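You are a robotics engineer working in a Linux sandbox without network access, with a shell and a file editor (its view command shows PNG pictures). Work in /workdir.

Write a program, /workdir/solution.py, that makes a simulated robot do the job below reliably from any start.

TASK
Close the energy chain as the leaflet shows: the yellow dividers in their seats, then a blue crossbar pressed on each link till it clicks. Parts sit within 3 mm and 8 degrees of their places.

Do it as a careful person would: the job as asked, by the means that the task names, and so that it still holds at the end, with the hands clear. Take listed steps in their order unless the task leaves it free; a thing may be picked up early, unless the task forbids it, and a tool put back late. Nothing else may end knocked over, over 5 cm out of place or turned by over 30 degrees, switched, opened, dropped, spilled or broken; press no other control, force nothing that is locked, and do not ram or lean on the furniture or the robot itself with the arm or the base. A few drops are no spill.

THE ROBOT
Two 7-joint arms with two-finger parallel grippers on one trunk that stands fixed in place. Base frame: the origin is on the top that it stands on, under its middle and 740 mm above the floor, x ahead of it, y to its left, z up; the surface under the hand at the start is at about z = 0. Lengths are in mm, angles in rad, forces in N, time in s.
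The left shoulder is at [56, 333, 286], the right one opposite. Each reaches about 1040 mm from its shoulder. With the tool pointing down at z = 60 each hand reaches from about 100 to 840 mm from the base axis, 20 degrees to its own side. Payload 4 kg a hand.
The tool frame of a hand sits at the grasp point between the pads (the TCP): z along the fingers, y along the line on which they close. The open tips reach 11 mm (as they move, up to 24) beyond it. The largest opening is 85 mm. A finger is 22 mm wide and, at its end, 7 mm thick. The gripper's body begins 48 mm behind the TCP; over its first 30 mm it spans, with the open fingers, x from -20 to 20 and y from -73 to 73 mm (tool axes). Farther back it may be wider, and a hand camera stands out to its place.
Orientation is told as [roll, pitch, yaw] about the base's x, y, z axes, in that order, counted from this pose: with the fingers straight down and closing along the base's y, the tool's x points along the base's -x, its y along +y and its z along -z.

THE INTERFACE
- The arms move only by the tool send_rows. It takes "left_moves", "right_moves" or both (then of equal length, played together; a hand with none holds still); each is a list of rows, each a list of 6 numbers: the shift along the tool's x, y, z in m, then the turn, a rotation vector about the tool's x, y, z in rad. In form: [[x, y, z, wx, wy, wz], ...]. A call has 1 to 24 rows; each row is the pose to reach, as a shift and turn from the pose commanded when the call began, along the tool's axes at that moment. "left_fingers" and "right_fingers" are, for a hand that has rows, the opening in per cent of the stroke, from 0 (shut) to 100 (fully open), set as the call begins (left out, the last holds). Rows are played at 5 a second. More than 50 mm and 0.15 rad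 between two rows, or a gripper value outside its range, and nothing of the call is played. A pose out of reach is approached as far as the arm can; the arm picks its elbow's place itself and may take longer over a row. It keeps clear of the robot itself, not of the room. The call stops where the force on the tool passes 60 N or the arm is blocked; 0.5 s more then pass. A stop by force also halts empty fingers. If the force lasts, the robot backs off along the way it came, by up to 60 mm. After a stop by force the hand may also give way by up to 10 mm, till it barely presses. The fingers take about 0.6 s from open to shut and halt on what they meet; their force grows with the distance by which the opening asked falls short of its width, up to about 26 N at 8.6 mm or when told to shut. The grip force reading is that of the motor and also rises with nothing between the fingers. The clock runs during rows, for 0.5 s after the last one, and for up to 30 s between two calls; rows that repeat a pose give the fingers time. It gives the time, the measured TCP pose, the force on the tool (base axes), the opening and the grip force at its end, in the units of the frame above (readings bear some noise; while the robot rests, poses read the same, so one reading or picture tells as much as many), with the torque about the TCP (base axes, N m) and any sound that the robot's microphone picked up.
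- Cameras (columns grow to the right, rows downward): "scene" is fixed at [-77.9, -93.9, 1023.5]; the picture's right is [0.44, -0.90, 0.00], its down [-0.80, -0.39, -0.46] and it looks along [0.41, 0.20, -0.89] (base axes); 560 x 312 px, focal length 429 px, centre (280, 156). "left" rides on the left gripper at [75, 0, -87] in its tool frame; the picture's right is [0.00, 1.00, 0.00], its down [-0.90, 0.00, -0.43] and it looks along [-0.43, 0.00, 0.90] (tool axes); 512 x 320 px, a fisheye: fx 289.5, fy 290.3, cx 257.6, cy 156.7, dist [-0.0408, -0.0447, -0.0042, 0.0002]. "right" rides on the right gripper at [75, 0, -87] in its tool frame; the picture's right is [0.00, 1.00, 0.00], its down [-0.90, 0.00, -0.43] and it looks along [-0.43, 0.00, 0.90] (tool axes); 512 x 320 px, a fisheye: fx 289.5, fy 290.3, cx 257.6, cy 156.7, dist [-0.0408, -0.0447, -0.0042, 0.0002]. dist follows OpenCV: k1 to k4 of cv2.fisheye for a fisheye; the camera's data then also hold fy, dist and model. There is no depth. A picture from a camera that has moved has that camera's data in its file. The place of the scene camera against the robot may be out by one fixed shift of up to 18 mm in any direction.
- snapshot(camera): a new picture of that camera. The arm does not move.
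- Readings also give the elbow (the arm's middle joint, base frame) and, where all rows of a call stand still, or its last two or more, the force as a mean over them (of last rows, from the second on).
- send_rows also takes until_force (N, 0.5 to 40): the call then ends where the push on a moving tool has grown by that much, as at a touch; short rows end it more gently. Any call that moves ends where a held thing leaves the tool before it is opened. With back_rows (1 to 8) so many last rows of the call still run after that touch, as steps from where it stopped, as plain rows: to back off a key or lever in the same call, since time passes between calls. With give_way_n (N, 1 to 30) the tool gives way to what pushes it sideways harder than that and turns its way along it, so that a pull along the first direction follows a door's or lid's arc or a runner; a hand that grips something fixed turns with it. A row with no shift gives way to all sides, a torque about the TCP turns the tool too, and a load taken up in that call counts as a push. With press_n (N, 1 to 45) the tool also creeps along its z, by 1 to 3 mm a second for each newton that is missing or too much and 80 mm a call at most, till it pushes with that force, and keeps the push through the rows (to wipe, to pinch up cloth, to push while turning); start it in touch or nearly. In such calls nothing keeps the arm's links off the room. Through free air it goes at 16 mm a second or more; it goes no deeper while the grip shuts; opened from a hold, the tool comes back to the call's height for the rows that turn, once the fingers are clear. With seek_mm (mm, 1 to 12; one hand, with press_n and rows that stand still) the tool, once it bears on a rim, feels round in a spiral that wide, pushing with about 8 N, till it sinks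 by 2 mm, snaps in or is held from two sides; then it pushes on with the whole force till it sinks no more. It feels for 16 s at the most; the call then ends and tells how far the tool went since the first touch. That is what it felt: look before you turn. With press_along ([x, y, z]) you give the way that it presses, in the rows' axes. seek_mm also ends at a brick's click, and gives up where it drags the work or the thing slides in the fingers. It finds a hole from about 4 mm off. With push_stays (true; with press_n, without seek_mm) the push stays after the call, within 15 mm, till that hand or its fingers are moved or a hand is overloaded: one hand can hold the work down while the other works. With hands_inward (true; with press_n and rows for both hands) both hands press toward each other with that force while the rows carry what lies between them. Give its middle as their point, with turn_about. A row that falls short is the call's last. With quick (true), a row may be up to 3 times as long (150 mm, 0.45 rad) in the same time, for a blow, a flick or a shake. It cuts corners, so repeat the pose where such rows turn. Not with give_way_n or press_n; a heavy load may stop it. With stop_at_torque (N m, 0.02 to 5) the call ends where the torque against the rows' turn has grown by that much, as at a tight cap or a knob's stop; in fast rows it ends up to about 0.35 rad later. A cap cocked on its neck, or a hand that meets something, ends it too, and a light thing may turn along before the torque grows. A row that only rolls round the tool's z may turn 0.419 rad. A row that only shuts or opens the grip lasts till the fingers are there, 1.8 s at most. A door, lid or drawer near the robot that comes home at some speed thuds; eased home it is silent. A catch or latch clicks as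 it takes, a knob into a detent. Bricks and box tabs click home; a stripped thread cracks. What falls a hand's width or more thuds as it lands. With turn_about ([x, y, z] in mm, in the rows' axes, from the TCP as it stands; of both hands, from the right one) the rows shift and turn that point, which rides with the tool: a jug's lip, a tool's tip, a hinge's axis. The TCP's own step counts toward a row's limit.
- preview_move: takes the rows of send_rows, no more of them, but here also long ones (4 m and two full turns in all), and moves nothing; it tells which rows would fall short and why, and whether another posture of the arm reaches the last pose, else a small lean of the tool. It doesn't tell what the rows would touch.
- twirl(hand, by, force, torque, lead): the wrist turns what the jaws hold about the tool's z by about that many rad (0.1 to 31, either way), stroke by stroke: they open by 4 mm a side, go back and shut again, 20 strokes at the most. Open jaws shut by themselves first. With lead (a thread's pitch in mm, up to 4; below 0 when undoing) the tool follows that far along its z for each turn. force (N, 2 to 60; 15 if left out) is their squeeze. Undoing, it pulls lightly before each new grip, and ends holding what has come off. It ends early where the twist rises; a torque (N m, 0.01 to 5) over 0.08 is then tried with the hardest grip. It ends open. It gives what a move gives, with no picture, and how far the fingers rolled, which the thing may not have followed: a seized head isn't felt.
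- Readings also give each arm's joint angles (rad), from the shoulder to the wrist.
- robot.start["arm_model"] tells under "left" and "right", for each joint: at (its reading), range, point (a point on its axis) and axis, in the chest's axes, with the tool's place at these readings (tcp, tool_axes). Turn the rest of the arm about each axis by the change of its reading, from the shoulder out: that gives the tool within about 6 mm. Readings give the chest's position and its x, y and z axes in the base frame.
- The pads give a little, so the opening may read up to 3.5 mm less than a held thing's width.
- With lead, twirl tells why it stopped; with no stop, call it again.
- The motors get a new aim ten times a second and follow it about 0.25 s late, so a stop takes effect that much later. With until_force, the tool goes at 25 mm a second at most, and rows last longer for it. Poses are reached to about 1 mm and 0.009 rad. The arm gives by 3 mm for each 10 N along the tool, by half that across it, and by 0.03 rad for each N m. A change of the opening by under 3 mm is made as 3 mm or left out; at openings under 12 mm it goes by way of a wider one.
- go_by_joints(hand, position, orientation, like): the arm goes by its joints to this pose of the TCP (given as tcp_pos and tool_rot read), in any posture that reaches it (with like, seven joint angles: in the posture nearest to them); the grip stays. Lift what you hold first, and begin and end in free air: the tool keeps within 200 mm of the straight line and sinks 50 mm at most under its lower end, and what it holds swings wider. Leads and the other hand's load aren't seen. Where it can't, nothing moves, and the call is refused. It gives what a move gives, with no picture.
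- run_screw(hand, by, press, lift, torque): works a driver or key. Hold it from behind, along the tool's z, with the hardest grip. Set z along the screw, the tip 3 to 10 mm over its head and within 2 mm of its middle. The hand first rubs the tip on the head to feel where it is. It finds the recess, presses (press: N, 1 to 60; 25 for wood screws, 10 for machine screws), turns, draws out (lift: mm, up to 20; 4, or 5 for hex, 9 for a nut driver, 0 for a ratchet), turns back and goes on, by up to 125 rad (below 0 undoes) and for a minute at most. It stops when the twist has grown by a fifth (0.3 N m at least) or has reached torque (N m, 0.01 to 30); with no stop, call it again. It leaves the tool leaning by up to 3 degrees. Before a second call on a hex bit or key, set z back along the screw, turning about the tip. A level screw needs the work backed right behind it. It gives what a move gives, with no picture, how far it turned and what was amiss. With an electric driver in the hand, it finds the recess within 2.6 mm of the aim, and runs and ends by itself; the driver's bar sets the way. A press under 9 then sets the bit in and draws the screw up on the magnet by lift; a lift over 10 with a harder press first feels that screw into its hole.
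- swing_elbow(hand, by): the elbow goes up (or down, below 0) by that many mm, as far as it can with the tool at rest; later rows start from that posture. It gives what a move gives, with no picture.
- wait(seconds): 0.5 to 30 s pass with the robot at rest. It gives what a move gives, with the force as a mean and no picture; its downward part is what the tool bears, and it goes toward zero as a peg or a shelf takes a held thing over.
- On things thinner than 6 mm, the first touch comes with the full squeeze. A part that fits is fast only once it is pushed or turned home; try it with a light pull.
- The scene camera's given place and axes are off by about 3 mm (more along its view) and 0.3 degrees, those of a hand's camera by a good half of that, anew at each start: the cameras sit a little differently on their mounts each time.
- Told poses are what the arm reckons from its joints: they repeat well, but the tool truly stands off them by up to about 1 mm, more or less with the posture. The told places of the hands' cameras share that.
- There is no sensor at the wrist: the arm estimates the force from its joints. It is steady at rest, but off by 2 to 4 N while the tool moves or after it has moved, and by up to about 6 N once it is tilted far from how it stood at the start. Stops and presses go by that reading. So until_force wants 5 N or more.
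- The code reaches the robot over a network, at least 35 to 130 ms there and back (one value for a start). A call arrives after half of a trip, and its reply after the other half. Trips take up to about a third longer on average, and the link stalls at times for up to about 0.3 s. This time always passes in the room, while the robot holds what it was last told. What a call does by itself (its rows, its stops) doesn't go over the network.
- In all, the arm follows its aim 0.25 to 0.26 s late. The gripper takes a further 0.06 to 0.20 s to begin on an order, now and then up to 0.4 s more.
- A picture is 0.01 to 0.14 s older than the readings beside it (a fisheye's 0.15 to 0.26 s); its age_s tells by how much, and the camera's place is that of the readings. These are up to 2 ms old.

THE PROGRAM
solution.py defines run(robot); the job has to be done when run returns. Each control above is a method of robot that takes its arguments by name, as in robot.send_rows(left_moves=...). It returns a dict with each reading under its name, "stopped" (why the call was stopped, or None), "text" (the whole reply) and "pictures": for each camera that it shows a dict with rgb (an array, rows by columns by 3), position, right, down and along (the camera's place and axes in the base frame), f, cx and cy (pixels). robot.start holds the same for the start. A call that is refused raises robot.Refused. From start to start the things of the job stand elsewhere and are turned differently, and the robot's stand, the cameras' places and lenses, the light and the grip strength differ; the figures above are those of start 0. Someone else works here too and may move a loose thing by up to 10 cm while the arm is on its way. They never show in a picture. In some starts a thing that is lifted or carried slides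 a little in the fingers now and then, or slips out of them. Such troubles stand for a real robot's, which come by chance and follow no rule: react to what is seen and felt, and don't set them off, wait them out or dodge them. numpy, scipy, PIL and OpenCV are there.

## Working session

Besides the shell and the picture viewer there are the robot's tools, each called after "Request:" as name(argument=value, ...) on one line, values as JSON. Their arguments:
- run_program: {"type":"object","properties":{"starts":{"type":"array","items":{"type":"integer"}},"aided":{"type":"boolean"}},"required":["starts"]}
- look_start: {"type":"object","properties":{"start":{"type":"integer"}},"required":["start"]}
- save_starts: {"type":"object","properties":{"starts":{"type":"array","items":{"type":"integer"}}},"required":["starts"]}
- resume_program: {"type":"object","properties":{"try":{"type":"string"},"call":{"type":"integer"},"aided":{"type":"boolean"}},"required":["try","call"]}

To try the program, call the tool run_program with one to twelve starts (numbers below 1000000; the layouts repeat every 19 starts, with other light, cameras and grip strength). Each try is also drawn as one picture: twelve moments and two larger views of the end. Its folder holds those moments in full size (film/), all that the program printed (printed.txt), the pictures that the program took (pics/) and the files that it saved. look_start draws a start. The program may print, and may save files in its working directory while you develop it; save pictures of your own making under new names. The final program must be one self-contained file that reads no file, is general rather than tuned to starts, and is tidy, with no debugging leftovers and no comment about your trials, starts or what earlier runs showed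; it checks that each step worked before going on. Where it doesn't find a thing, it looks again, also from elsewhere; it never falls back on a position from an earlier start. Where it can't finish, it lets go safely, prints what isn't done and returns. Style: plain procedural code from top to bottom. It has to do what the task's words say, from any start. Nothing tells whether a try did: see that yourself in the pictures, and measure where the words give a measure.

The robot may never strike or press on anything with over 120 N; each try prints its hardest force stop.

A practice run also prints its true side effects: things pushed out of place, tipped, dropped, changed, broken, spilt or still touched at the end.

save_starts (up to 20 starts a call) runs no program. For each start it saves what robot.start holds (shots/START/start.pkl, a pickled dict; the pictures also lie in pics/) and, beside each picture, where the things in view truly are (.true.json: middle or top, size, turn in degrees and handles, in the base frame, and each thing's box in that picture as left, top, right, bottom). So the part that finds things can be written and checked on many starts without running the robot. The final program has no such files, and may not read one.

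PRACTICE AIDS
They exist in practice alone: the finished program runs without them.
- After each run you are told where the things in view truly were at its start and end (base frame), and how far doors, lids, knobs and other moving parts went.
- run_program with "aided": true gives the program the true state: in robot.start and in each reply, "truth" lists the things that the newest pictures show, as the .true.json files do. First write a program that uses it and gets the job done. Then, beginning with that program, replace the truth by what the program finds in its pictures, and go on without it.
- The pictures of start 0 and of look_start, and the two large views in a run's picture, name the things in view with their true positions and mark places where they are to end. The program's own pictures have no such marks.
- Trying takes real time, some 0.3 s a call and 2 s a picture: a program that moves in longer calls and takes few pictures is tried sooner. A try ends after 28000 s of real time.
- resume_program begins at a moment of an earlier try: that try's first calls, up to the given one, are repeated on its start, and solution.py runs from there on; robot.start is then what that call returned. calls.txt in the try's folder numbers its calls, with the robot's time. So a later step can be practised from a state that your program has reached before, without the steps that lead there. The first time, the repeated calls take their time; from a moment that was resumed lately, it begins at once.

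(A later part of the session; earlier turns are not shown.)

View /workdir/runs/018_start23/film.png

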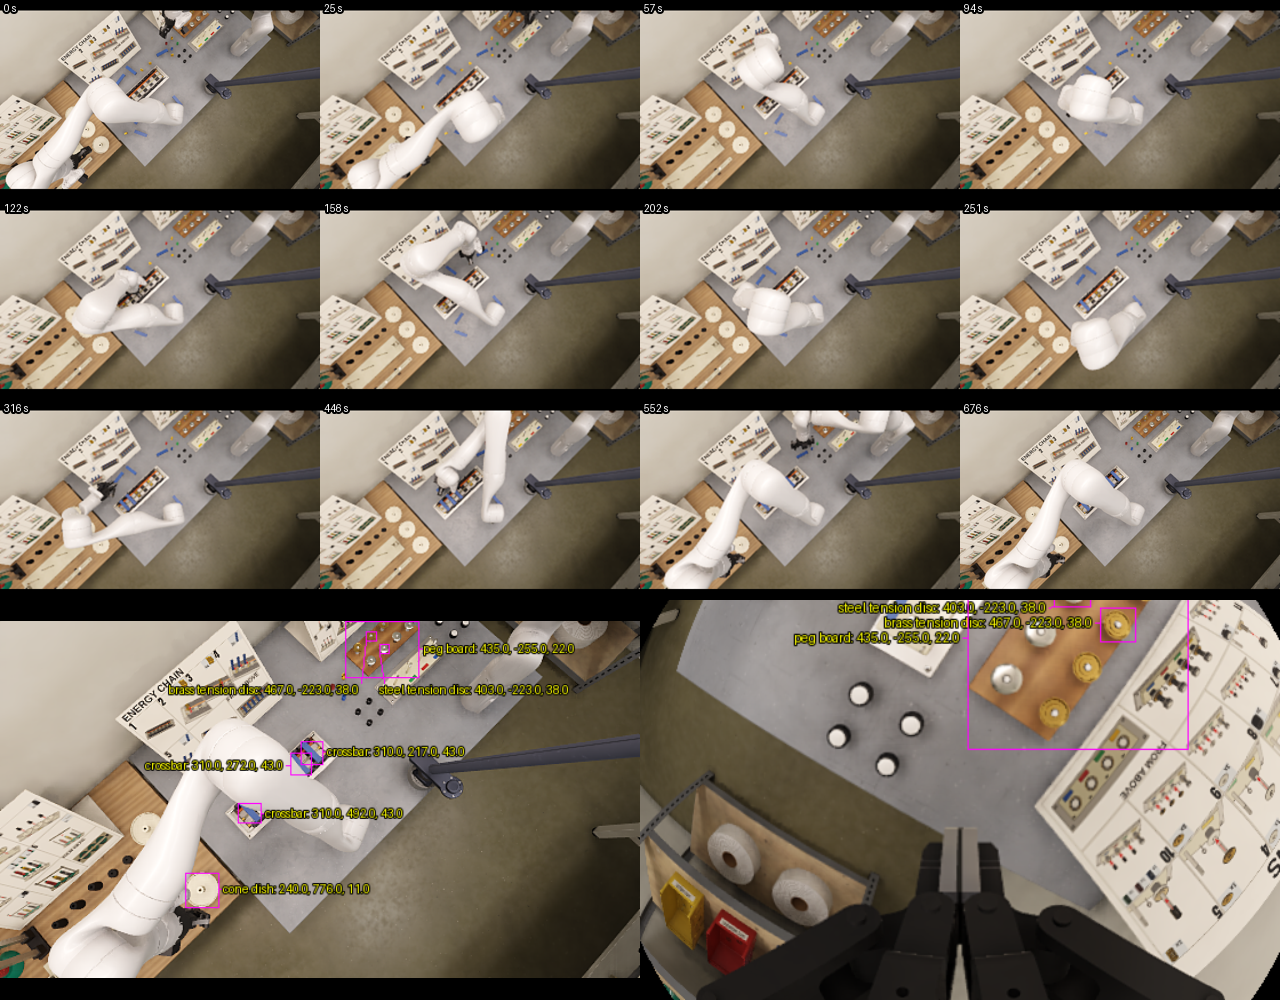

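```bash
cd /workdir && ls && wc -l src/*.py && cat mk.sh final.sh && cat src/a_head.py
```

```text
base.py
calib.pkl
calib.py
col.py
d4
ed.py
ev.py
ev2.py
final.sh
geo.py
lay.py
lib.py
mk.sh
mont.py
old
partfit.py
pics
rests.pkl
runs
settle.py
shots
show6.py
solution.py
src
st.py
start0
stats.py
sum.sh
t.py
t10.py
t2.py
t3.py
t4.py
t5.py
t6.py
t7.py
t8.py
t9.py
t_vis.py
v
  440 src/a_head.py
  220 src/a_parts.py
  222 src/b_move.py
  606 src/c_job.py
   32 src/d_run.py
   42 src/dbg.py
   33 src/t_cycle.py
   28 src/t_drop.py
 1623 total
cd /workdir; cat src/a_head.py src/a_parts.py src/b_move.py src/c_job.py src/d_run.py src/dbg.py $1 > solution.py; python3 -m pyflakes solution.py 2>/dev/null | head; python3 -c "import ast;ast.parse(open('solution.py').read())"
#!/bin/sh
cd /workdir; cat src/a_head.py src/a_parts.py src/b_move.py src/c_job.py src/d_run.py | grep -v "^ *log(" > ${1:-solution.py}
"""Close the energy chain: six dividers into their seats, then a crossbar on each of the six links.

Lengths are in mm, angles in rad. A pose is (x, y, z, roll, pitch, yaw), a frame its 4 x 4 matrix.
Hand frame: origin at the TCP, x away from the camera, y along the closing line, z up to the wrist.
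Chain frame: origin on the table under its middle, x toward the orange cable, y toward link 1.
Part frame: origin under the standing part, x along its long side, z up.
"""
import itertools
from types import SimpleNamespace

import cv2
import numpy as np
from numpy.linalg import inv, norm
from scipy.ndimage import label, map_coordinates
from scipy.optimize import linear_sum_assignment
from scipy.spatial.transform import Rotation

# The robot
HANDS = ('right', 'left')
SIDE = {'right': -1, 'left': 1}
SHOULDER = {hand: np.array([60.0, 330.0 * SIDE[hand], 286.0]) for hand in HANDS}
UPPER_ARM, FOREARM = 420.8, 314.4
WRIST = 309.5               # from the TCP up to the wrist's joint
TIP = 24.5                  # from the TCP down to the tips of nearly shut fingers
WIDE = 85.0
CAMERA = np.array([-75.0, 0.0, 87.0])
TOOL_AXES = np.diag([-1.0, 1.0, -1.0, 1.0])
PARKED = {'right': (380, -400, 330, 0, 0, -1.0), 'left': (165, 715, 330, 0, 0, 2.3)}

# Solids are lists of boxes, each from its lowest to its highest corner
BRACKET = [[(-100, -26, 60), (72, 26, 100)]]
BODY = np.array(BRACKET + [[(-40, -40, 0), (40, 40, 60)], [(16, 286, 0), (104, 374, 350)],
                           [(16, -374, 0), (104, -286, 350)]])
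CARD = np.array([[(0, -212, -5), (300, 212, 305)]])         # a leaflet and what it hides
CARD_LEAN = 0.54

# The chain
LINKS = (2.5 - np.arange(6)) * 55.0
SEAT_X, PLATE_Z, FLOOR_Z, RIM_Z, BAR_Z, WALL_Z = 12.8, 5.8, 12.1, 20.4, 35.5, 49.4
CABLES = ((28.7, 18.2, 4.6), (0.0, 21.1, 3.7), (-28.7, 18.2, 4.6))      # x, z, radius
SEATS = {                   # in the leaflet's order
    'divider': [(x, y, FLOOR_Z, 0, 0, np.pi / 2) for y in LINKS[::2] for x in (SEAT_X, -SEAT_X)],
    'crossbar': [(0, y, BAR_Z, 0, 0, 0) for y in LINKS],
}
NUTS = np.array([[(x - r, y - 4.5, z - r), (x + r, y + 4.5, z + r)] for x, z, r in CABLES for y in (-172.5, 172.5)])
PLATE = [[(-61, -200, 0), (61, 200, PLATE_Z)]]
TROUGH = np.array(PLATE + [[(35.9, -188, 0), (45.9, 188, WALL_Z)], [(-45.9, -188, 0), (-35.9, 188, WALL_Z)],
                           [(-40, 177, 0), (40, 190, 32)], [(-40, -190, 0), (40, -177, 32)], *NUTS]
                  + [[(-36, y - 13.9, 0), (36, y + 13.9, FLOOR_Z)] for y in LINKS]
                  + [[(x - wide * r, -177, z - high * r), (x + wide * r, 177, z + high * r)]
                     for x, z, r in CABLES for wide, high in ((1, 0.35), (0.76, 0.76), (0.35, 1))])
CHAIN = np.r_[TROUGH, [[(-21, y - 11, 0), (21, y + 11, RIM_Z)] for y in LINKS[::2]]]      # with the seats
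FIRST_DOUBT = np.diag(np.r_[5, 5, 0.4, 0.02, np.repeat([1.2, 0.003], 3)] ** 2)      # see believe

# The parts
SHAPE = {
    'divider': np.array([[(-9, -6, 0), (9, 6, 8)], [(-9, -2, 0), (9, 2, 29)]], float),
    'crossbar': np.array([[(-42, -10, 8.5), (42, 10, 14.5)], [(-42, -10, 0), (-36.3, 10, 14.5)],
                          [(36.3, -10, 0), (42, 10, 14.5)]]),
}
SEATED = {                  # what shows of them in their seats
    'divider': np.array([[(-9, -6, 6), (9, 6, 8)], [(-9, -2, 6), (9, 2, 29)]], float),
    'crossbar': np.array([[(-42, -10, 12), (42, 10, 14.5)], [(-36, -10, 8.5), (36, 10, 14.5)]]),
}
MIDDLE = {'divider': np.array([0, 0, 11.0]), 'crossbar': np.array([0, 0, 10.0])}
SIZE = {'divider': 20.0, 'crossbar': 44.0}                  # the root of the area that a part shows
GRIP_Z = {'divider': 17.0, 'crossbar': 7.0}                 # the fingertips above the part's underside
THICKNESS = {'divider': 4.0, 'crossbar': 20.0}              # between the fingers
PRESSES = ((0, 30), (0, 40), (30, 30), (-30, 30))           # where along a crossbar to press, and how hard (N)
LEANS = (0, 0.15, -0.15, 0.3, -0.3, 0.45, -0.45, 0.6, -0.6)
RESTS = {                   # how a part can be set down: z, roll, pitch, yaw, and the regrips from there to standing
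    'divider': ((0, 0, 0, 0, 0), (2, 0, 0.22, 0, 0.05), (5, 0.2, 0, 0, 0.1), (9, 0.2, 0, 0, 0.2),
                (7, 1.76, 0, np.pi / 2, 1), (9, 0, np.pi / 2, 0, 1)),
    'crossbar': ((0, 0, 0, 0, 0), (8.4, 0, 0.2, 0, 0.1), (42, 0, np.pi / 2, 0, 1), (10, np.pi / 2, 0, 0, 2),
                 (14.5, np.pi, 0, 0, 2)),
}
PATIENCE = 40               # steps in a row that may pass without one more part in its seat
CRUISE = 110.0              # the least height at which a hand crosses the table
HOVER = 45.0                # over a part or its place, on the way there and back
GAP = 20.0                  # over its place, for the last look at a held part
NARROW = 6.0                # how much wider than a part the fingers open where there is little room
LET_GO = {True: 9.0, False: 26.0}       # how far the fingers open from a part: in its seat, and on the table

job = SimpleNamespace()     # the robot, its last readings and all that is known of the table


# ---------------------------------------------------------------- geometry

def frame(pose):
    """The frame of a pose, or the frames of an array of poses."""
    pose = np.asarray(pose, float)
    out = np.zeros(pose.shape[:-1] + (4, 4))
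    turns = Rotation.from_euler('xyz', pose[..., 3:].reshape(-1, 3)).as_matrix()
    out[..., :3, :3] = turns.reshape(pose.shape[:-1] + (3, 3))
    out[..., :3, 3] = pose[..., :3]
    out[..., 3, 3] = 1
    return out


def pose_of(matrix, near_yaw=0.0):
    """The pose of a frame, or the poses of frames, with the yaw that lies nearest to near_yaw."""
    roll = np.arctan2(matrix[..., 2, 1], matrix[..., 2, 2])
    pitch = -np.arcsin(np.clip(matrix[..., 2, 0], -1, 1))
    yaw = near_yaw + wrap(np.arctan2(matrix[..., 1, 0], matrix[..., 0, 0]) - near_yaw)
    return np.concatenate([matrix[..., :3, 3], np.stack([roll, pitch, yaw], -1)], -1)


def wrap(angle):
    return (angle + np.pi) % (2 * np.pi) - np.pi


def shift(x=0.0, y=0.0, z=0.0):
    return frame([x, y, z, 0, 0, 0])


def turn(roll=0.0, pitch=0.0, yaw=0.0):
    return frame(np.stack(np.broadcast_arrays(0, 0, 0, roll, pitch, yaw), -1))


def both_ways(place):
    """A part fits its place just as well when it is turned by half a turn."""
    return place @ turn(yaw=(0, np.pi))


def apply(matrix, points):
    return np.asarray(points, float) @ np.swapaxes(matrix[..., :3, :3], -1, -2) + (
        matrix[..., None, :3, 3] if matrix.ndim > 2 else matrix[:3, 3])


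def angle_between(a, b):
    return norm(Rotation.from_matrix(a[:3, :3].T @ b[:3, :3]).as_rotvec())


def grown(boxes, margin):
    return np.asarray(boxes) + [[-margin], [margin]]


def points_in(boxes, step=6.0):
    """Points spread evenly through the boxes, just inside their faces."""
    return np.vstack([list(itertools.product(*[np.linspace(a, b, int((b - a) / step) + 2) for a, b in box.T]))
                      for box in grown(boxes, -0.7)])


def box_distance(points, boxes):
    """Signed distance of each point from the nearest of the boxes."""
    coordinates, nearest = np.moveaxis(points, -1, 0).copy(), np.inf
    for low, high in boxes:
        x, y, z = (np.abs(c - (a + b) / 2) - (b - a) / 2 for c, a, b in zip(coordinates, low, high))
        outside = np.sqrt(np.maximum(x, 0) ** 2 + np.maximum(y, 0) ** 2 + np.maximum(z, 0) ** 2)
        nearest = np.minimum(nearest, outside + np.minimum(np.maximum(np.maximum(x, y), z), 0))
    return nearest


def hidden(points, eye, boxes):
    """Whether one of the boxes lies between each point and the eye."""
    boxes = np.asarray(boxes, float)
    way = (eye - points)[:, None] + 1e-9
    a, b = (boxes[:, 0] - points[:, None]) / way, (boxes[:, 1] - points[:, None]) / way
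    enter, leave = np.minimum(a, b).max(2), np.maximum(a, b).min(2)
    return ((leave > enter) & (leave > 0.004) & (enter < 1)).any(1)


def screened(points, eye, solids):
    """The same for a list of solids, each with its frame."""
    return np.any([np.zeros(len(points), bool)] + [hidden(apply(inv(place), points), apply(inv(place), eye), boxes)
                                                   for place, boxes in solids], 0)


def rod_distance(points, start, end, radius):
    along = np.subtract(end, start)
    share = np.clip((points - start) @ along / (along @ along), 0, 1)
    return norm(points - start - share[..., None] * along, axis=-1) - radius


# ---------------------------------------------------------------- pictures

def take_picture(hand):
    """A new picture of a hand's camera, with its colours balanced on the grey things in it."""
    shot = job.robot.snapshot(camera=hand)['pictures'][hand]
    return prepare(shot, hand, frame(hand_pose(hand)), job.now[hand + '_gripper_width'])


def prepare(shot, hand, hand_frame, opening):
    rgb = shot['rgb'].astype(np.float32) + 4
    sample = rgb[::4, ::4].reshape(-1, 3)
    sample = sample[(sample.min(1) > 50) & (sample.max(1) < 250)]
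    casts, cast = np.log(sample[:, [0, 2]] / sample[:, [1]]), np.zeros(2)
    for width in (0.25, 0.15, 0.1):
        grey = np.abs(casts - cast).max(1) < width
        cast = np.median(casts[grey], 0) if grey.any() else cast
    rgb /= np.exp([cast[0], 0, cast[1]]).astype(np.float32)
    smooth = cv2.GaussianBlur(rgb, (0, 0), 0.6)
    told = np.eye(4)
    told[:3] = np.column_stack([shot['right'], shot['down'], shot['along'], shot['position']])
    pic = SimpleNamespace(
        hand=hand, hand_frame=hand_frame, opening=opening, told=told, eye=told @ frame(job.beliefs[hand][4:]),
        focal=np.array([shot['f'], shot['fy']]), centre=np.array([shot['cx'], shot['cy']]),
        lens=np.r_[np.asarray(shot['dist'])[::-1], 1], grey=smooth.mean(2),
        yellowness=smooth[..., :2].mean(2) - smooth[..., 2], hsv=cv2.cvtColor(smooth, cv2.COLOR_RGB2HSV))
    pic.masks = part_masks(pic)
    return pic


def colour_mask(pic, hues, saturation):
    hue, sat, value = np.moveaxis(pic.hsv, 2, 0)
    return ((hue > hues[0]) & (hue < hues[1]) & (sat > saturation) & (sat * value > 18)).astype(np.uint8)


def part_masks(pic):
    """Where each kind of part shows. Yellow turns pale in the glare, and brown in the orange cable's shade."""
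    yellow, blue, value = colour_mask(pic, (35, 62), 0.5), colour_mask(pic, (205, 238), 0.2), pic.hsv[..., 2]
    nearly = colour_mask(pic, (35, 66), 0.3) & (value > 240) | colour_mask(pic, (24, 62), 0.72) & (value < 135)
    for _ in range(20):
        yellow |= cv2.dilate(yellow, None) & nearly
    return {kind: cv2.morphologyEx(mask, cv2.MORPH_CLOSE, np.ones((3, 3))) for kind, mask in zip(SHAPE, (yellow, blue))}


def chain_frame(hand=None):
    """Where the chain lies as an arm reckons it; by default the arm that is at work."""
    x, y, z, yaw = job.beliefs[hand or job.hand][:4]
    return frame([x, y, z, 0, 0, yaw])


def eye_of(pic):
    """The frame of a picture's camera: the told one, and how far its mount is known to stand off that."""
    return pic.told @ frame(job.beliefs[pic.hand][4:])


def project(pic, points, eye=None):
    """The pixels of points through the fisheye lens."""
    seen = apply(inv(pic.eye if eye is None else eye), points)
    radius = norm(seen[..., :2], axis=-1) + 1e-9
    angle = np.minimum(np.arctan2(radius, seen[..., 2]), 1.3)
    return pic.centre + pic.focal * seen[..., :2] * (angle * np.polyval(pic.lens, angle ** 2) / radius)[..., None]


def rays(pic, pixels):
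    """The directions, in the base frame, in which these pixels look."""
    flat = (np.asarray(pixels, float) - pic.centre) / pic.focal
    radius = norm(flat, axis=-1, keepdims=True) + 1e-9
    angle = radius
    for _ in range(8):
        angle = radius / np.polyval(pic.lens, np.minimum(angle, 1.3) ** 2)
    return np.concatenate([flat * np.sin(angle) / radius, np.cos(angle)], -1) @ pic.eye[:3, :3].T


def behind_hand(pic, points, margin=2.3):
    """Whether the camera's own fingers may hide these points."""
    half = pic.opening / 2
    tip = TIP - 13.5 * (pic.opening / WIDE) ** 3
    finger = grown([[(-11, half, -tip), (11, half + 7, 40)], [(-11, half + 7, 6 - tip), (11, half + 14, 40)],
                    [(-18, half + 1, 36 - tip), (20, 75, 70)]], margin)
    return screened(points, pic.eye[:3, 3], [(pic.hand_frame, np.r_[finger, finger * (1, -1, 1)])])


def in_picture(pic, pixels, margin=4):
    rows, columns = pic.grey.shape
    inside = ((pixels >= margin) & (pixels < np.array([columns, rows]) - 1 - margin)).all(-1)
    return inside & (norm((pixels - pic.centre) / pic.focal, axis=-1) < 0.88)


def sample(image, pixels):
    return map_coordinates(image, [pixels[..., 1], pixels[..., 0]], order=1, mode='nearest')


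def snap_to_edges(image, pixels, normals, reach):
    """Moves pixels along their normals to where the image rises most steeply; gives that rise too."""
    steps = np.arange(-reach - 1, reach + 1.01, 0.25)
    lines = pixels[:, None] + steps[:, None] * normals[:, None]
    along = (normals[:, ::-1] * [1, -1])[:, None]
    profile = sum(sample(image, lines + k * along) for k in (-1, 0, 1)) / 3
    rise = (profile[:, 8:] - profile[:, :-8] + profile[:, 6:-2] - profile[:, 2:-6]) / 3
    best = rise.argmax(1)
    inner = np.clip(best, 1, rise.shape[1] - 2)
    before, peak, after = (rise[np.arange(len(best)), inner + k] for k in (-1, 0, 1))
    offset = steps[inner + 4] + 0.25 * np.clip((after - before) / (4 * peak - 2 * before - 2 * after + 1e-6), -1, 1)
    return pixels + offset[:, None] * normals, np.where(best == inner, peak, 0)


def top_view(pic, image, grid):
    """An image of the picture as it falls on a grid of points; NaN where they aren't seen."""
    pixels = project(pic, grid)
    seen = in_picture(pic, pixels) & ~behind_hand(pic, grid.reshape(-1, 3)).reshape(grid.shape[:2])
    return np.where(seen, sample(image.astype(np.float32), pixels), np.nan)


def table_grid(height):
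    x, y = np.meshgrid(np.arange(0, 720, 3.0), np.arange(-600, 950, 3.0), indexing='ij')
    return np.dstack([x, y, np.full_like(x, height)])


# ---------------------------------------------------------------- seeing the chain and the leaflets

def chain_edges(eye):
    """Points on the chain's edges that an eye can see, with their directions and their brighter sides."""
    edges = []

    def add(start, end, bright):
        for share in (0.125, 0.375, 0.625, 0.875):
            edges.append((np.add(start, np.subtract(end, start) * share), np.subtract(end, start), bright))

    for link, y in enumerate(LINKS):
        for side, end in itertools.product((-1, 1), repeat=2):
            facing = (eye[1] - y) * end - 14
            if facing > 0 or facing > -20 or link % 2:
                z = PLATE_Z if facing > 0 else FLOOR_Z
                add((7 * side, y + 13.9 * end, z), (20 * side, y + 13.9 * end, z), (0, end, 0))
            add((37 * side, y + 11.9 * end, WALL_Z), (42 * side, y + 11.9 * end, WALL_Z), (0, end, 0))
            if abs(y + 23 * end) < 155:
                add((37 * side, y + 23.1 * end, WALL_Z), (44 * side, y + 23.1 * end, WALL_Z), (0, -end, 0))
            if eye[0] * side < 45:
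                add((45.9 * side, y + 13 * end, WALL_Z), (45.9 * side, y + 22 * end, WALL_Z), (side, 0, 0))
            bright = -side if eye[0] * side > 36 else side
            add((35.9 * side, y + 13 * end, WALL_Z), (35.9 * side, y + 22 * end, WALL_Z), (bright, 0, 0))
            if link % 2 == 0:
                x = SEAT_X * side
                add((x - 4, y + 10.4 * end, RIM_Z), (x + 4, y + 10.4 * end, RIM_Z), (0, end, 0))
                add((x + 6.6 * end, y - 6, RIM_Z), (x + 6.6 * end, y + 6, RIM_Z), (end, 0, 0))
        for (x, z, radius), side in itertools.product(CABLES if link % 2 else (), (-1, 1)):
            out = np.array([eye[2] - z, 0, x - eye[0]]) * side / np.hypot(eye[2] - z, x - eye[0])
            add(radius * out + (x, y - 9, z), radius * out + (x, y + 9, z), -out)
    points, directions, brights = (np.array(column, float) for column in zip(*edges))
    solids = [[(35.8, -165, 0), (45.2, 165, WALL_Z - 0.4)], [(-45.2, -165, 0), (-35.8, 165, WALL_Z - 0.4)],
              [(-45, 170, 0), (45, 182, 42)], [(-45, -182, 0), (45, -170, 42)]]
    solids += [[(x - 0.7 * r, -170, z - 0.6 * r), (x + 0.7 * r, 170, z + 0.6 * r)] for x, z, r in CABLES]
    seen = ~hidden(points, eye, solids)
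    return points[seen], directions[seen], brights[seen]


def fit_chain(pic):
    """Fits the chain's edges to a picture, and so refines the chain's place and the camera's mount.

    Gives the chain's frame as it stands against the hand in this picture, or None if it doesn't fit.
    """
    def chain_seen(values):
        slack = pic.hand_frame @ frame(values[10:]) @ inv(pic.hand_frame)
        return slack @ frame([*values[:3], 0, 0, values[3]])

    def pixels_of(values, points):
        return project(pic, apply(chain_seen(values), points), pic.told @ frame(values[4:10]))

    prior = np.r_[job.beliefs[pic.hand], np.zeros(6)]
    prior_weight = np.diag(np.r_[np.zeros(10), np.repeat([0.4, 0.0015], 3) ** -2])
    prior_weight[:10, :10] = inv(job.doubt[pic.hand])
    nudges = np.diag(np.r_[1, 1, 1, 0.01, np.tile(np.repeat([1, 0.01], 3), 2)] * 0.01)
    coloured = cv2.dilate(sum(pic.masks.values()), np.ones((7, 7)))
    points, directions, brights = chain_edges(apply(inv(chain_seen(prior)), pic.eye[:3, 3]))
    pixels = pixels_of(prior, points)
    usable = (in_picture(pic, pixels, 8) & (sample(coloured, pixels) == 0)
              & ~behind_hand(pic, apply(chain_seen(prior), points), 3))
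    if usable.sum() < 20:
        return None
    points, directions, brights = points[usable], directions[usable], brights[usable]
    values = prior.copy()
    for reach in (5, 4, 3, 2, 1.5, 1.5):
        pixels = pixels_of(values, points)
        normals = (pixels_of(values, points + 0.01 * directions) - pixels)[:, ::-1] * [1, -1]
        normals *= np.sign((normals * (pixels_of(values, points + 0.1 * brights) - pixels)).sum(1))[:, None]
        normals /= norm(normals, axis=1, keepdims=True) + 1e-12
        found, rise = snap_to_edges(pic.grey, pixels, normals, reach)
        errors = ((pixels - found) * normals).sum(1)
        slopes = np.column_stack([((pixels_of(values + nudge, points) - pixels) * normals).sum(1) / nudge.sum()
                                  for nudge in nudges])
        step = np.zeros(16)
        for _ in range(6):
            left = errors + slopes @ step
            weights = (rise > 2.5) * np.minimum(rise / 15, 1) ** 2 / (1 + (left / (0.25 * reach)) ** 2)
            weight = slopes.T @ (slopes * weights[:, None]) + prior_weight
            step = -np.linalg.solve(weight, slopes.T @ (weights * errors) + prior_weight @ (values - prior))
        values += step
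    pic.agreement = np.mean((rise > 2.5) & (np.abs(left) < 0.7))
    if pic.agreement < 0.55:
        return None
    job.beliefs[pic.hand], job.doubt[pic.hand] = values[:10], inv(weight)[:10, :10]
    pic.eye = eye_of(pic)
    return chain_seen(values)


def believe(chain):
    """Starts both arms' beliefs anew: the chain's x, y, z and yaw, then the pose of the camera on its mount."""
    job.beliefs = {hand: np.r_[chain, np.zeros(6)] for hand in HANDS}
    job.doubt = {hand: FIRST_DOUBT for hand in HANDS}


def find_chain(pics):
    """Finds the orange cable in top views of the pictures, then fits the chain round it."""
    grid = table_grid(CABLES[0][1])
    orange = np.max([np.nan_to_num(top_view(pic, colour_mask(pic, (12, 31), 0.55), grid)) for pic in pics], 0)
    joined = cv2.dilate((orange > 0.5).astype(np.uint8), np.ones((3, 3)))
    count, labels = cv2.connectedComponents(joined)
    for patch in range(1, count):
        spots = grid[(labels == patch) & (orange > 0.5)][:, :2]
        if len(spots) < 120:
            continue
        middle = spots.mean(0)
        along, across = np.linalg.svd(spots - middle, full_matrices=False)[2]
        reach = (spots - middle) @ along
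        if abs(np.ptp(reach) - 340) > 35 or np.std((spots - middle) @ across) > 7:
            continue
        middle += along * (reach.min() + reach.max()) / 2
        along *= np.sign(along[1])
        for way, offset in itertools.product((along, -along), (0, -7, 7, -14, 14)):
            yaw = np.arctan2(-way[0], way[1])
            centre = apply(frame([*middle, 0, 0, 0, yaw]), (-CABLES[0][0], offset, 0))
            believe(np.r_[centre, yaw])
            nearest = min(pics, key=lambda pic: norm(project(pic, centre) - pic.centre))
            if fit_chain(nearest) is not None:
                believe(job.beliefs[nearest.hand][:4])
                for pic in pics:
                    fit_chain(pic)
                return True
    return False


def find_leaflets(pics):
    """The frames of the leaflets' lower edges: straight steps from the table to white card."""
    grid = table_grid(0)
    rises, seen = np.zeros(grid.shape[:2]), np.zeros(grid.shape[:2])
    for pic in pics:
        light = np.log(top_view(pic, pic.hsv[..., 2] * (1 - pic.hsv[..., 1]) + 30, grid))
        ahead = np.minimum(np.roll(light, -2, 0), np.roll(light, -3, 0))
        behind = np.maximum(np.roll(light, 2, 0), np.roll(light, 4, 0))
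        rise = np.clip((ahead - behind) / 0.15, -0.2, 1)
        rises += np.nan_to_num(rise)
        seen += np.isfinite(rise)
    edge = np.where(seen > 0, rises / np.maximum(seen, 1) - 0.35, 0).astype(np.float32)
    edge[apply(inv(chain_frame()), grid)[..., 0] < 100] = 0
    leaflets = []
    for _ in range(3):
        tries = []
        for yaw in np.arange(-0.3, 0.301, 0.01):
            line = np.zeros((45, 141), np.float32)
            line[np.round(22 - np.sin(yaw) * np.arange(-70, 71)).astype(int), np.arange(141)] = 1 / 141
            score = cv2.filter2D(edge, -1, line, borderType=cv2.BORDER_CONSTANT)
            tries.append((score.max(), *grid.reshape(-1, 3)[score.argmax()], 0, 0, yaw))
        score, *pose = max(tries)
        if score > 0.12:
            leaflets.append(frame(pose))
            edge[np.abs(apply(inv(frame(pose)), grid)[..., 1]) < 240] = 0
    return leaflets
```

```bash
cd /workdir && cat src/a_parts.py
```

```text
# ---------------------------------------------------------------- seeing the parts

def seat_frame(kind, number):
    return chain_frame() @ frame(SEATS[kind][number])


def middle_of(part):
    return apply(part.frame, MIDDLE[part.kind])


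def in_chain(point):
    return box_distance(apply(inv(chain_frame()), point) * (1, 1, 0), PLATE) < 8


def tall_things():
    """The robot's body and the leaflets, which may stand between a camera and a part."""
    return [(np.eye(4), grown(BODY, 5))] + [(leaflet @ turn(pitch=CARD_LEAN), CARD) for leaflet in job.leaflets]


def lookalikes(kind, parts=(), margin=2.0):
    """The solids of a part's colour: those that belong to the chain, and these loose parts."""
    solids = [(seat_frame(*seat), grown(SEATED[kind], 1.5)) for seat in job.seated if seat[0] == kind]
    solids += [(part.frame, grown(SHAPE[kind], margin)) for part in parts if part.kind == kind]
    return solids + [(chain_frame(), grown(NUTS, 2.5))] * (kind == 'divider')


def unseen(pic, points, margin=0.0):
    """Whether a picture can't show these points."""
    solids = [(chain_frame(pic.hand), CHAIN)] + [(seat_frame(*seat), SEATED[seat[0]]) for seat in job.seated]
    solids = tall_things() + [(place, grown(boxes, margin)) for place, boxes in solids]
    outside = ~in_picture(pic, project(pic, points), 2)
    return outside | behind_hand(pic, points) | screened(points, pic.eye[:3, 3], solids)


def unexplained(pic, kind, solids):
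    """The mask of a part's colour without what these solids account for."""
    mask = pic.masks[kind].copy()
    eye = pic.eye[:3, 3]
    mask[rows, columns] = ~screened(eye + 900 * rays(pic, np.c_[columns, rows]), eye, solids)
    return mask


def find_blobs(pic, kind, mask):
    """The patches of a mask: their pixels, and the rays through their middles and their outlines."""
    colour = pic.yellowness if kind == 'divider' else -pic.yellowness
    blobs = []
    for contour in cv2.findContours(mask, cv2.RETR_EXTERNAL, cv2.CHAIN_APPROX_NONE)[0]:
        if cv2.contourArea(contour) < 15:
            continue
        pixels = contour[:, 0].astype(float)
        inward = (np.roll(pixels, -2, 0) - np.roll(pixels, 2, 0))[:, ::-1] * [1, -1]
        inward /= norm(inward, axis=1, keepdims=True) + 1e-9
        snapped, rise = snap_to_edges(colour, pixels - 0.5 * inward, inward, 1.75)
        blobs.append(SimpleNamespace(mask=cv2.drawContours(np.zeros_like(mask), [contour], 0, 1, -1),
                                     middle=rays(pic, pixels.mean(0)), outline=rays(pic, snapped[rise > 3])))
    return blobs


def spots_of(pic, kind, solids):
    """The patches of a part's colour that could be things on the table: each with its place and size."""
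    eye, spots = pic.eye[:3, 3], []
    for blob in find_blobs(pic, kind, unexplained(pic, kind, solids)):
        distance = (MIDDLE[kind][2] - eye[2]) / min(blob.middle[2], -0.01)
        spot = eye + blob.middle * distance
        x, y, _ = apply(inv(chain_frame()), spot)
        if spot[0] > -60 and x < 370 and abs(y) < 470 and not screened(spot[None], eye, tall_things())[0]:
            spots.append((blob, spot, np.sqrt(blob.mask.sum()) * distance / pic.focal[0] / SIZE[kind]))
    return spots


def view_of(pic, blobs, point, solids, most=140):
    """The rays through the outlines of blobs at a point, and which of them something in front may have drawn."""
    eye = pic.eye[:3, 3]
    outline = np.vstack([np.zeros((0, 3))] + [blob.outline for blob in blobs])
    drawn = unseen(pic, eye + norm(point - eye) * outline, 1.0)
    drawn |= screened(eye + 900 * outline, eye, [(place, grown(boxes, 1.0)) for place, boxes in solids])
    every = 1 + len(outline) // most
    return SimpleNamespace(pic=pic, outline=outline[::every], drawn=drawn[::every])


def outline_gap(boxes, frames, view):
    """How many pixels each ray passes outside a part's outline, for each of the part's frames."""
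    half = (boxes[:, 1] - boxes[:, 0]) / 2
    back = inv(frames)
    eye = apply(back, view.pic.eye[None, :3, 3]) - boxes.mean(1)
    signs = np.array([np.roll((0, a, b), axis) for axis in range(3) for a in (-1, 1) for b in (-1, 1)])
    on_outline = (signs * eye[:, :, None] > half[:, None]).sum(-1) == 1
    normals = np.cross(signs * half[:, None] - eye[:, :, None], signs == 0)
    normals *= np.sign((normals * eye[:, :, None]).sum(-1, keepdims=True)) / norm(normals, axis=-1, keepdims=True)
    normals = np.where(on_outline[..., None], normals @ back[:, None, :3, :3], np.nan).astype(np.float32)
    gaps = (normals.reshape(-1, 3) @ view.outline.T.astype(np.float32)).reshape(*on_outline.shape, -1)
    gaps = np.fmax.reduce(gaps, 2, initial=-1).min(1) * view.pic.focal[0]
    return np.where(view.drawn, np.maximum(gaps, 0), gaps)


def clearance(boxes, frames):
    """How far a part would float above the table, the chain and the seated parts; below 0 it sticks in them."""
    points = apply(frames, points_in(boxes, 8))
    solids = [(chain_frame(), TROUGH)] + [(seat_frame(*seat), SHAPE[seat[0]]) for seat in job.seated]
    gaps = [points[..., 2]] + [box_distance(apply(inv(place), points), solid) for place, solid in solids]
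    return np.min(gaps, (0, 2)) - 0.7


def coverage(kind, boxes, place, pics):
    """How much of a part at a place the pictures could show, and how much of that has its colour."""
    points = apply(place, points_in(boxes))
    seen = np.concatenate([~unseen(pic, points) for pic in pics])
    coloured = np.concatenate([sample(cv2.dilate(pic.masks[kind], None), project(pic, points)) for pic in pics])
    return seen.mean(), coloured[seen].sum() / max(seen.sum(), 1)


def fit_part(kind, boxes, views, starts, pivot, spread):
    """Moves a part from each of its start frames till its outline meets the rays; gives the best fit or None.

    It moves along and about the axes of pivot, and spread tells how far it may stray in each of the six.
    """
    def gaps_of(frames):
        return np.hstack([outline_gap(boxes, frames.reshape(-1, 4, 4), view) for view in views])

    own = ~np.concatenate([view.drawn for view in views])
    if own.sum() < 10:
        return None
    free = np.flatnonzero(spread)
    stiffness = np.diag((0.5 / np.asarray(spread, float)[free]) ** 2)
    nudges = np.r_[np.zeros((1, 6)), np.diag(np.repeat([0.02, 0.001], 3))[free]]
    longest = np.repeat([10, 0.3], 3)[free]
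    starts = inv(pivot) @ starts
    poses = np.zeros((len(starts), 6))
    for scale in np.geomspace(12 if len(starts) > 1 else 6, 0.6, 14):
        gaps = gaps_of(pivot @ frame(poses[:, None] + nudges) @ starts[:, None]).reshape(len(poses), len(nudges), -1)
        slopes = (gaps[:, 1:] - gaps[:, :1]) / nudges[1:].sum(1)[:, None]
        weighted = slopes / (1 + (gaps[:, :1] / scale) ** 2)
        pull = weighted @ gaps[:, 0, :, None] + stiffness @ poses[:, free, None]
        step = np.linalg.solve(weighted @ np.swapaxes(slopes, 1, 2) + stiffness, pull)[..., 0]
        poses[:, free] -= np.clip(step, -longest, longest)
        if scale < 7:
            best = np.argsort(np.log1p((gaps[:, 0] / scale) ** 2).sum(1))[:max(int(0.6 * len(poses)), 40)]
            poses, starts = poses[best], starts[best]
    frames = pivot @ frame(poses) @ starts
    gaps = gaps_of(frames)
    errors = np.minimum(np.abs(gaps), 4)
    doubts = errors.sum(1) / own.sum() + 0.15 * np.maximum(np.abs(clearance(boxes, frames)) - 0.7, 0)
    fits = []
    for index in np.argsort(doubts)[:12]:
        near = own & (gaps[index] < 6)
        seen, cover = coverage(kind, boxes, frames[index], [view.pic for view in views])
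        misfit = errors[index, near].mean() if near.sum() >= 10 else 4.0
        fits.append(SimpleNamespace(kind=kind, frame=frames[index], misfit=misfit, cover=cover, seen=seen, sure=False,
                                    doubt=doubts[index] + 2 * (1 - cover) + (1 - seen)))
    return min(fits, key=lambda fit: fit.doubt - (1 - fit.seen) / 2)


def fit_near(pic, kind, boxes, place, pivot, spread, others=()):
    """Fits a part to the outlines that lie near the place where it is expected."""
    solids = lookalikes(kind, others)
    view = view_of(pic, find_blobs(pic, kind, unexplained(pic, kind, solids)), apply(place, MIDDLE[kind]), solids, 999)
    near = np.abs(outline_gap(boxes, place[None], view)[0]) < 14
    view.outline, view.drawn = view.outline[near], view.drawn[near]
    return fit_part(kind, boxes, [view], place[None], pivot, spread)


def standing_parts(pic, kind):
    """The parts of a kind that one picture shows standing on the table."""
    parts, solids = [], lookalikes(kind)
    for blob, spot, size in spots_of(pic, kind, solids):
        if 0.55 < size < 1.6 and not in_chain(spot):
            foot = shift(*spot[:2], chain_frame(pic.hand)[2, 3])
            part = fit_part(kind, SHAPE[kind], [view_of(pic, [blob], spot, solids)],
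                            foot @ turn(yaw=np.arange(6) * np.pi / 6), foot, (50, 50, 0, 0, 0, 3))
            if part is not None and part.misfit < 0.9 and part.cover > 0.75:
                part.doubt += norm(spot - pic.eye[:3, 3]) / 200
                parts.append(part)
    return parts


def fit_lump(pics, kind, spots, cells, others):
    """Fits a part to the largest lump of cells whose colour other parts don't explain. Gives the lump too."""
    solids = lookalikes(kind, others)
    masks = [unexplained(pic, kind, solids) for pic in pics]
    cells = cells.copy()
    cells[cells] = sum(sample(mask, project(pic, spots[cells])) for pic, mask in zip(pics, masks)) >= 2
    lumps, _ = label(cells, np.ones((3, 3, 3)))
    sizes = np.bincount(lumps[cells], minlength=1)
    if sizes.max() < 25:
        return None, cells
    lump = lumps == sizes.argmax()
    points, middle, views = spots[lump], spots[lump].mean(0), []
    for pic, mask in zip(pics, masks):
        blobs = [blob for blob in find_blobs(pic, kind, mask) if sample(blob.mask, project(pic, points)).any()]
        views.append(view_of(pic, blobs, middle, solids))
    turns = job.dice.uniform(-np.pi, np.pi, (700, 3)) * (1, 0.5, 1)
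    starts = frame(np.c_[0.4 * middle + 0.6 * job.dice.choice(points, len(turns)), turns]) @ shift(*-MIDDLE[kind])
    part = fit_part(kind, SHAPE[kind], views, starts, shift(*middle), (50, 50, 50, 3, 3, 3))
    log('lying', kind, sizes.max(), middle, part and (pose_of(part.frame), part.misfit, part.cover, part.seen))
    return part if part and part.misfit < 1.8 and part.cover > 0.8 and part.seen > 0.25 else None, lump


def lying_parts(pics, kind, point):
    """The parts of a kind round a point, however they lie, from pictures taken from several sides."""
    spots = np.moveaxis(np.mgrid[-70:71:2.5, -70:71:2.5, 1:90:2.5], 0, -1) + (point[0], point[1], 0)
    coloured = [sample(pic.masks[kind], project(pic, spots)) for pic in pics]
    parts, cells = [], sum(coloured) >= 2
    for pic, shows in zip(pics, coloured):
        cells[cells] = shows[cells] | unseen(pic, spots[cells])
    for _ in range(3):
        part, lump = fit_lump(pics, kind, spots, cells, parts)
        if part is None:
            cells &= ~lump
        else:
            parts.append(part)
    for _ in range(len(parts)):
        part = parts.pop(0)
        if parts and part.misfit > 0.6:
            near = box_distance(apply(inv(part.frame), spots), SHAPE[kind]) < 8
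            part = fit_lump(pics, kind, spots, cells & near, parts)[0] or part
        parts.append(part)
    return [part for part in parts if part.misfit < 1.1 + 0.3 * in_chain(middle_of(part))]
```

```bash
cd /workdir && cat src/b_move.py
```

```text
# ---------------------------------------------------------------- the room that a hand has

def azimuth(hand, point):
    """The direction of a point from an arm's base."""
    way = np.asarray(point)[..., :2] - SHOULDER[hand][:2]
    return np.arctan2(way[..., 1], way[..., 0])


def wrist_of(poses):
    return apply(frame(poses), [[0, 0, WRIST]])[..., 0, :]


def easy_yaw(hand, pose):
    """The yaw at which the wrist's last joint stands in the middle of its range."""
    return azimuth(hand, wrist_of(pose)) + SIDE[hand] * 2.75


def pose_for(hand, hand_frame):
    return pose_of(hand_frame, easy_yaw(hand, pose_of(hand_frame)))


def raised(pose, height):
    return np.asarray(pose, float) + (0, 0, height, 0, 0, 0)


def backed(pose, distance):
    """The pose from which the fingers come down on a part: as near to upright as the pads allow."""
    closing = frame(pose)[..., :3, 1]
    way = (0, 0, 1) - closing[..., 2:] * closing
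    return pose + np.concatenate([distance * way / norm(way, axis=-1, keepdims=True), 0 * way], -1)


def hand_balls(opening):
    """Balls (x, y, z, radius) that cover the hand and the wrist, for one opening or for several."""
    finger = [(x, y, -TIP, 0, 0.5) for x in (-11, 0, 11) for y in (0, 7)]       # last: its share of the opening
    finger += [(x, 3.5, 3.5 - TIP, 3.5, 0.5) for x in (-7.5, -2.5, 2.5, 7.5)]
    finger += [(x, y, z, 0, 0.5) for x in (-11, 11) for y, z in ((0, -12), (12, -15))]
    finger += [(x, 7, z, 7, 0.5) for x in (-4.5, 4.5) for z in (-12, -1)]
    finger += [(0, 16, 22, 19, 0.5), (0, 32, 45, 21, 0.25), (0, 52, 70, 21, 0), (-60, 30, 157, 27, 0)]
    middle = [(42, 0, 100, 24, 0), (-82, 0, 98, 23, 0), (0, 0, 270, 46, 0), (0, 0, WRIST, 50, 0)]
    middle += [(0, 0, z, 40, 0) for z in (84, 125, 170, 220)]
    balls = np.vstack([finger, np.multiply(finger, (1, -1, 1, 1, -1)), middle])
    return balls[:, :4] + np.multiply.outer(opening, balls[:, 4:] * (0, 1, 0, 0))


def room(hand, poses, balls):
    """How far the hand stays, at each pose, from the robot's body, the leaflets and the ends of its reach."""
    frames = frame(poses)
    points = apply(frames, balls[..., :3])
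    other = HANDS[1 - HANDS.index(hand)]
    gaps = [rod_distance(points, (0, 0, -50), (0, 0, 20), 48), rod_distance(points, (-10, 0, 100), (-200, 0, 800), 24),
            rod_distance(points, SHOULDER[other], wrist_of(PARKED[other]) + (0, 0, 300), 50),
            box_distance(points, BRACKET)]
    for shoulder in SHOULDER.values():
        gaps += [rod_distance(points, shoulder * (1, 1, 0), shoulder, 48), norm(points - shoulder, axis=-1) - 68]
    for leaflet in job.leaflets:
        behind = apply(inv(leaflet), points)
        card = box_distance(apply(turn(pitch=-CARD_LEAN), behind), CARD)
        gaps.append(np.maximum(card, np.maximum(behind[..., 0] - 200, behind[..., 2] - 268)))
    way = wrist_of(poses) - SHOULDER[hand]
    reach, heading = norm(way, axis=1), np.arctan2(way[:, 1], way[:, 0])
    dip = np.arccos(np.clip((reach ** 2 + FOREARM ** 2 - UPPER_ARM ** 2) / (2 * reach * FOREARM), -1, 1))
    forearm = turn(0, dip - np.arcsin(way[:, 2] / reach), heading)[:, :3, 0]
    bend = np.arccos(np.clip(-(forearm * frames[:, :3, 2]).sum(1), -1, 1))
    spin = np.abs(poses[:, 5] - easy_yaw(hand, poses))
    return np.min([(np.min(gaps, 0) - balls[..., 3]).min(1) - 8, reach - 248, 722 - reach,
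                   100 * (2.0 - bend), 60 * (2.9 - spin)], 0)


def clutter(poses, balls, but=()):
    """How far the hand stays, at each pose, from the table and what is on it. Loose parts may be brushed."""
    points = apply(frame(poses), balls[..., :3])
    radii = np.broadcast_to(balls[..., 3], points.shape[:2])
    gaps = points[..., 2] - radii
    low = gaps < 120
    solids = [(chain_frame(), CHAIN, 0)] + [(seat_frame(*seat), SHAPE[seat[0]], 0) for seat in job.seated]
    solids += [(part.frame, SHAPE[part.kind], 2) for part in job.parts if id(part) not in map(id, but)]
    for place, boxes, give in solids:
        near = low.copy()
        local = apply(inv(place), points[low])
        close = box_distance(local, [[boxes[:, 0].min(0), boxes[:, 1].max(0)]]) < radii[low] + 30
        near[low] = close
        gaps[near] = np.minimum(gaps[near], box_distance(local[close], boxes) - radii[near] + give)
    return gaps.min(1)


# ---------------------------------------------------------------- moving the hands

def hand_pose(hand):
    """The measured pose; its yaw counts whole turns as the wrist's last joint does."""
    pose = np.r_[job.now[hand + '_tcp_pos'], job.now[hand + '_tool_rot']].astype(float)
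    by_joint = easy_yaw(hand, pose) - SIDE[hand] * job.now[hand + '_joint angles'][6]
    pose[5] = by_joint + wrap(pose[5] - by_joint)
    return pose


def rows_for(hand, poses):
    steps = inv(frame(hand_pose(hand)) @ TOOL_AXES) @ frame(poses) @ TOOL_AXES
    turns = Rotation.from_matrix(steps[:, :3, :3]).as_rotvec()
    for last, this in zip(turns, turns[1:]):
        if norm(this - last) > np.pi:
            this *= 1 - 2 * np.pi / norm(this)
    return np.c_[steps[:, :3, 3] / 1000, turns].tolist()


def send(hand, rows, opening=None, **options):
    """Plays rows and counts the clicks heard; tells whether they ran to their end."""
    if opening is not None:
        options[hand + '_fingers'] = float(np.clip(100 * opening / WIDE, 0, 100))
    try:
        job.now = job.robot.send_rows(**{hand + '_moves': rows}, **options)
    except job.robot.Refused:
        return False
    job.clicks += 'snap' in job.now['text']
    return not job.now['stopped']


def set_fingers(hand, opening):
    send(hand, [[0.0] * 6] * 3, opening)


def push(hand, force, rows=None, **options):
    """Presses straight down with that force, on the spot or along rows."""
    down = -(frame(hand_pose(hand)) @ TOOL_AXES)[2, :3]
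    send(hand, rows or [[0.0] * 6] * 6, press_n=force, press_along=down.tolist(), **options)


def follow(hand, poses, opening=None, **options):
    """Plays a path in calls of twenty rows; tells whether it ran to its end."""
    for first in range(0, len(poses), 20):
        rows = rows_for(hand, poses[first:first + 20])
        if not send(hand, rows + rows[-1:] * (first + 20 >= len(poses)), opening, **options):
            return False
    return True


def line(start, end, step=30.0):
    count = int(max(norm(end[:3] - start[:3]) / step, np.abs(end[3:] - start[3:]).sum() / 0.12)) + 1
    return np.linspace(start, end, count + 1)[1:]


def move(hand, pose, step=30.0, opening=None, **options):
    """Goes straight to a pose nearby."""
    start = hand_pose(hand)
    return follow(hand, line(start, np.r_[pose[:5], start[5] + wrap(pose[5] - start[5])], step), opening, **options)


def arc(hand, start, end):
    """A path on which the wrist swings round the arm's base, so that it stays within its reach."""
    ends = wrist_of(np.array([start, end]))
    share = np.linspace(0, 1, 200)
    angle = np.interp(share, (0, 1), azimuth(hand, ends))
    radius = np.interp(share, (0, 1), norm(ends[:, :2] - SHOULDER[hand][:2], axis=1))
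    poses = start + share[:, None] * (end - start)
    poses[:, :2] += SHOULDER[hand][:2] + radius[:, None] * np.c_[np.cos(angle), np.sin(angle)] - wrist_of(poses)[:, :2]
    steps = np.diff(poses, axis=0)
    length = np.cumsum(np.maximum(norm(steps[:, :3], axis=1) / 40, np.abs(steps[:, 3:]).sum(1) / 0.13))
    if length[-1] < 0.02:
        return poses[-1:]
    stops = np.linspace(0, length[-1], int(length[-1]) + 2)[1:]
    return np.column_stack([np.interp(stops, np.r_[0, length], column) for column in poses.T])


def routes(hand, start, end, opening, lowest):
    """Paths that go up from start, across and down to end, the best first.

    Short and roomy ones are best, and with a load those that keep it beside the open chain.
    """
    balls = np.r_[hand_balls(opening), job.load]

    def least_room(poses):
        return min(room(hand, poses, balls).min(), clutter(poses, balls, job.parts).min(), 15)

    enough = min(least_room(np.array([start, end])) - 4, 3)
    chain, loaded, paths = chain_frame(), len(job.load) > 0, []
    for height in (lowest, 170, 250, 330):
        up, over = (raised(pose, max(height - pose[2], 0)) for pose in (start, end))
        halfway = (up + over) / 2
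        vias = [np.r_[x, halfway[1:]] for x in chain[0, 3] + np.array([0, 120])]
        vias += [np.r_[x, over[1:]] for x in chain[0, 3] + np.array([-110, 110])]
        vias += [np.r_[over[:3], up[3:]], np.r_[up[:3], over[3:]]]
        ways = [[arc(hand, up, over)], [line(up, over, 40)]]
        for across in ways + [[arc(hand, up, via), arc(hand, via, over)] for via in vias]:
            path = np.vstack([line(start, up)[:None if up[2] > start[2] + 0.5 else 0], *across,
                              line(over, end)[:None if over[2] > end[2] + 0.5 else 0]])
            least = least_room(path)
            over_chain = np.sum((np.abs(apply(inv(chain), path[:, :3])[:, :2]) < (70, 210)).all(1))
            if least >= enough:
                least = min(least, clutter(path, balls).min())
                paths.append((len(path) - 3 * least + 99 * (least < enough) + 2 * over_chain * loaded, path))
    return [path for _, path in sorted(paths, key=lambda entry: entry[0])]


def reachable(hand, path):
    picks = np.unique(np.linspace(0, len(path) - 1, 24).round().astype(int))
    try:
        return 'fall short' not in job.robot.preview_move(**{hand + '_moves': rows_for(hand, path[picks])})['text']
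    except job.robot.Refused:
        return False


def travel(hand, pose, opening=None, lowest=CRUISE, then=()):
    """Takes a hand to a pose above the table, if the robot can go there and on along the paths in then."""
    widest = max(opening or 0, job.now[hand + '_gripper_width'])
    paths = routes(hand, hand_pose(hand), np.asarray(pose, float), widest, lowest)
    for path in paths[:2] + paths[2::5][:2]:
        if reachable(hand, np.vstack([path, *then])):
            return follow(hand, path, opening) and norm(hand_pose(hand)[:3] - pose[:3]) < 10
    return False


def park(hand):
    """Takes a hand out of the way, by its joints if it has no other way."""
    if norm(hand_pose(hand)[:3] - PARKED[hand][:3]) > 20 and not travel(hand, PARKED[hand], lowest=170):
        move(hand, raised(hand_pose(hand), max(250 - hand_pose(hand)[2], 0)), until_force=20)
        try:
            job.now = job.robot.go_by_joints(hand=hand, position=PARKED[hand][:3], orientation=PARKED[hand][3:],
                                             like=job.robot.start[hand + '_joint angles'])
        except job.robot.Refused:
            print(f'The {hand} hand finds no way aside.')
```

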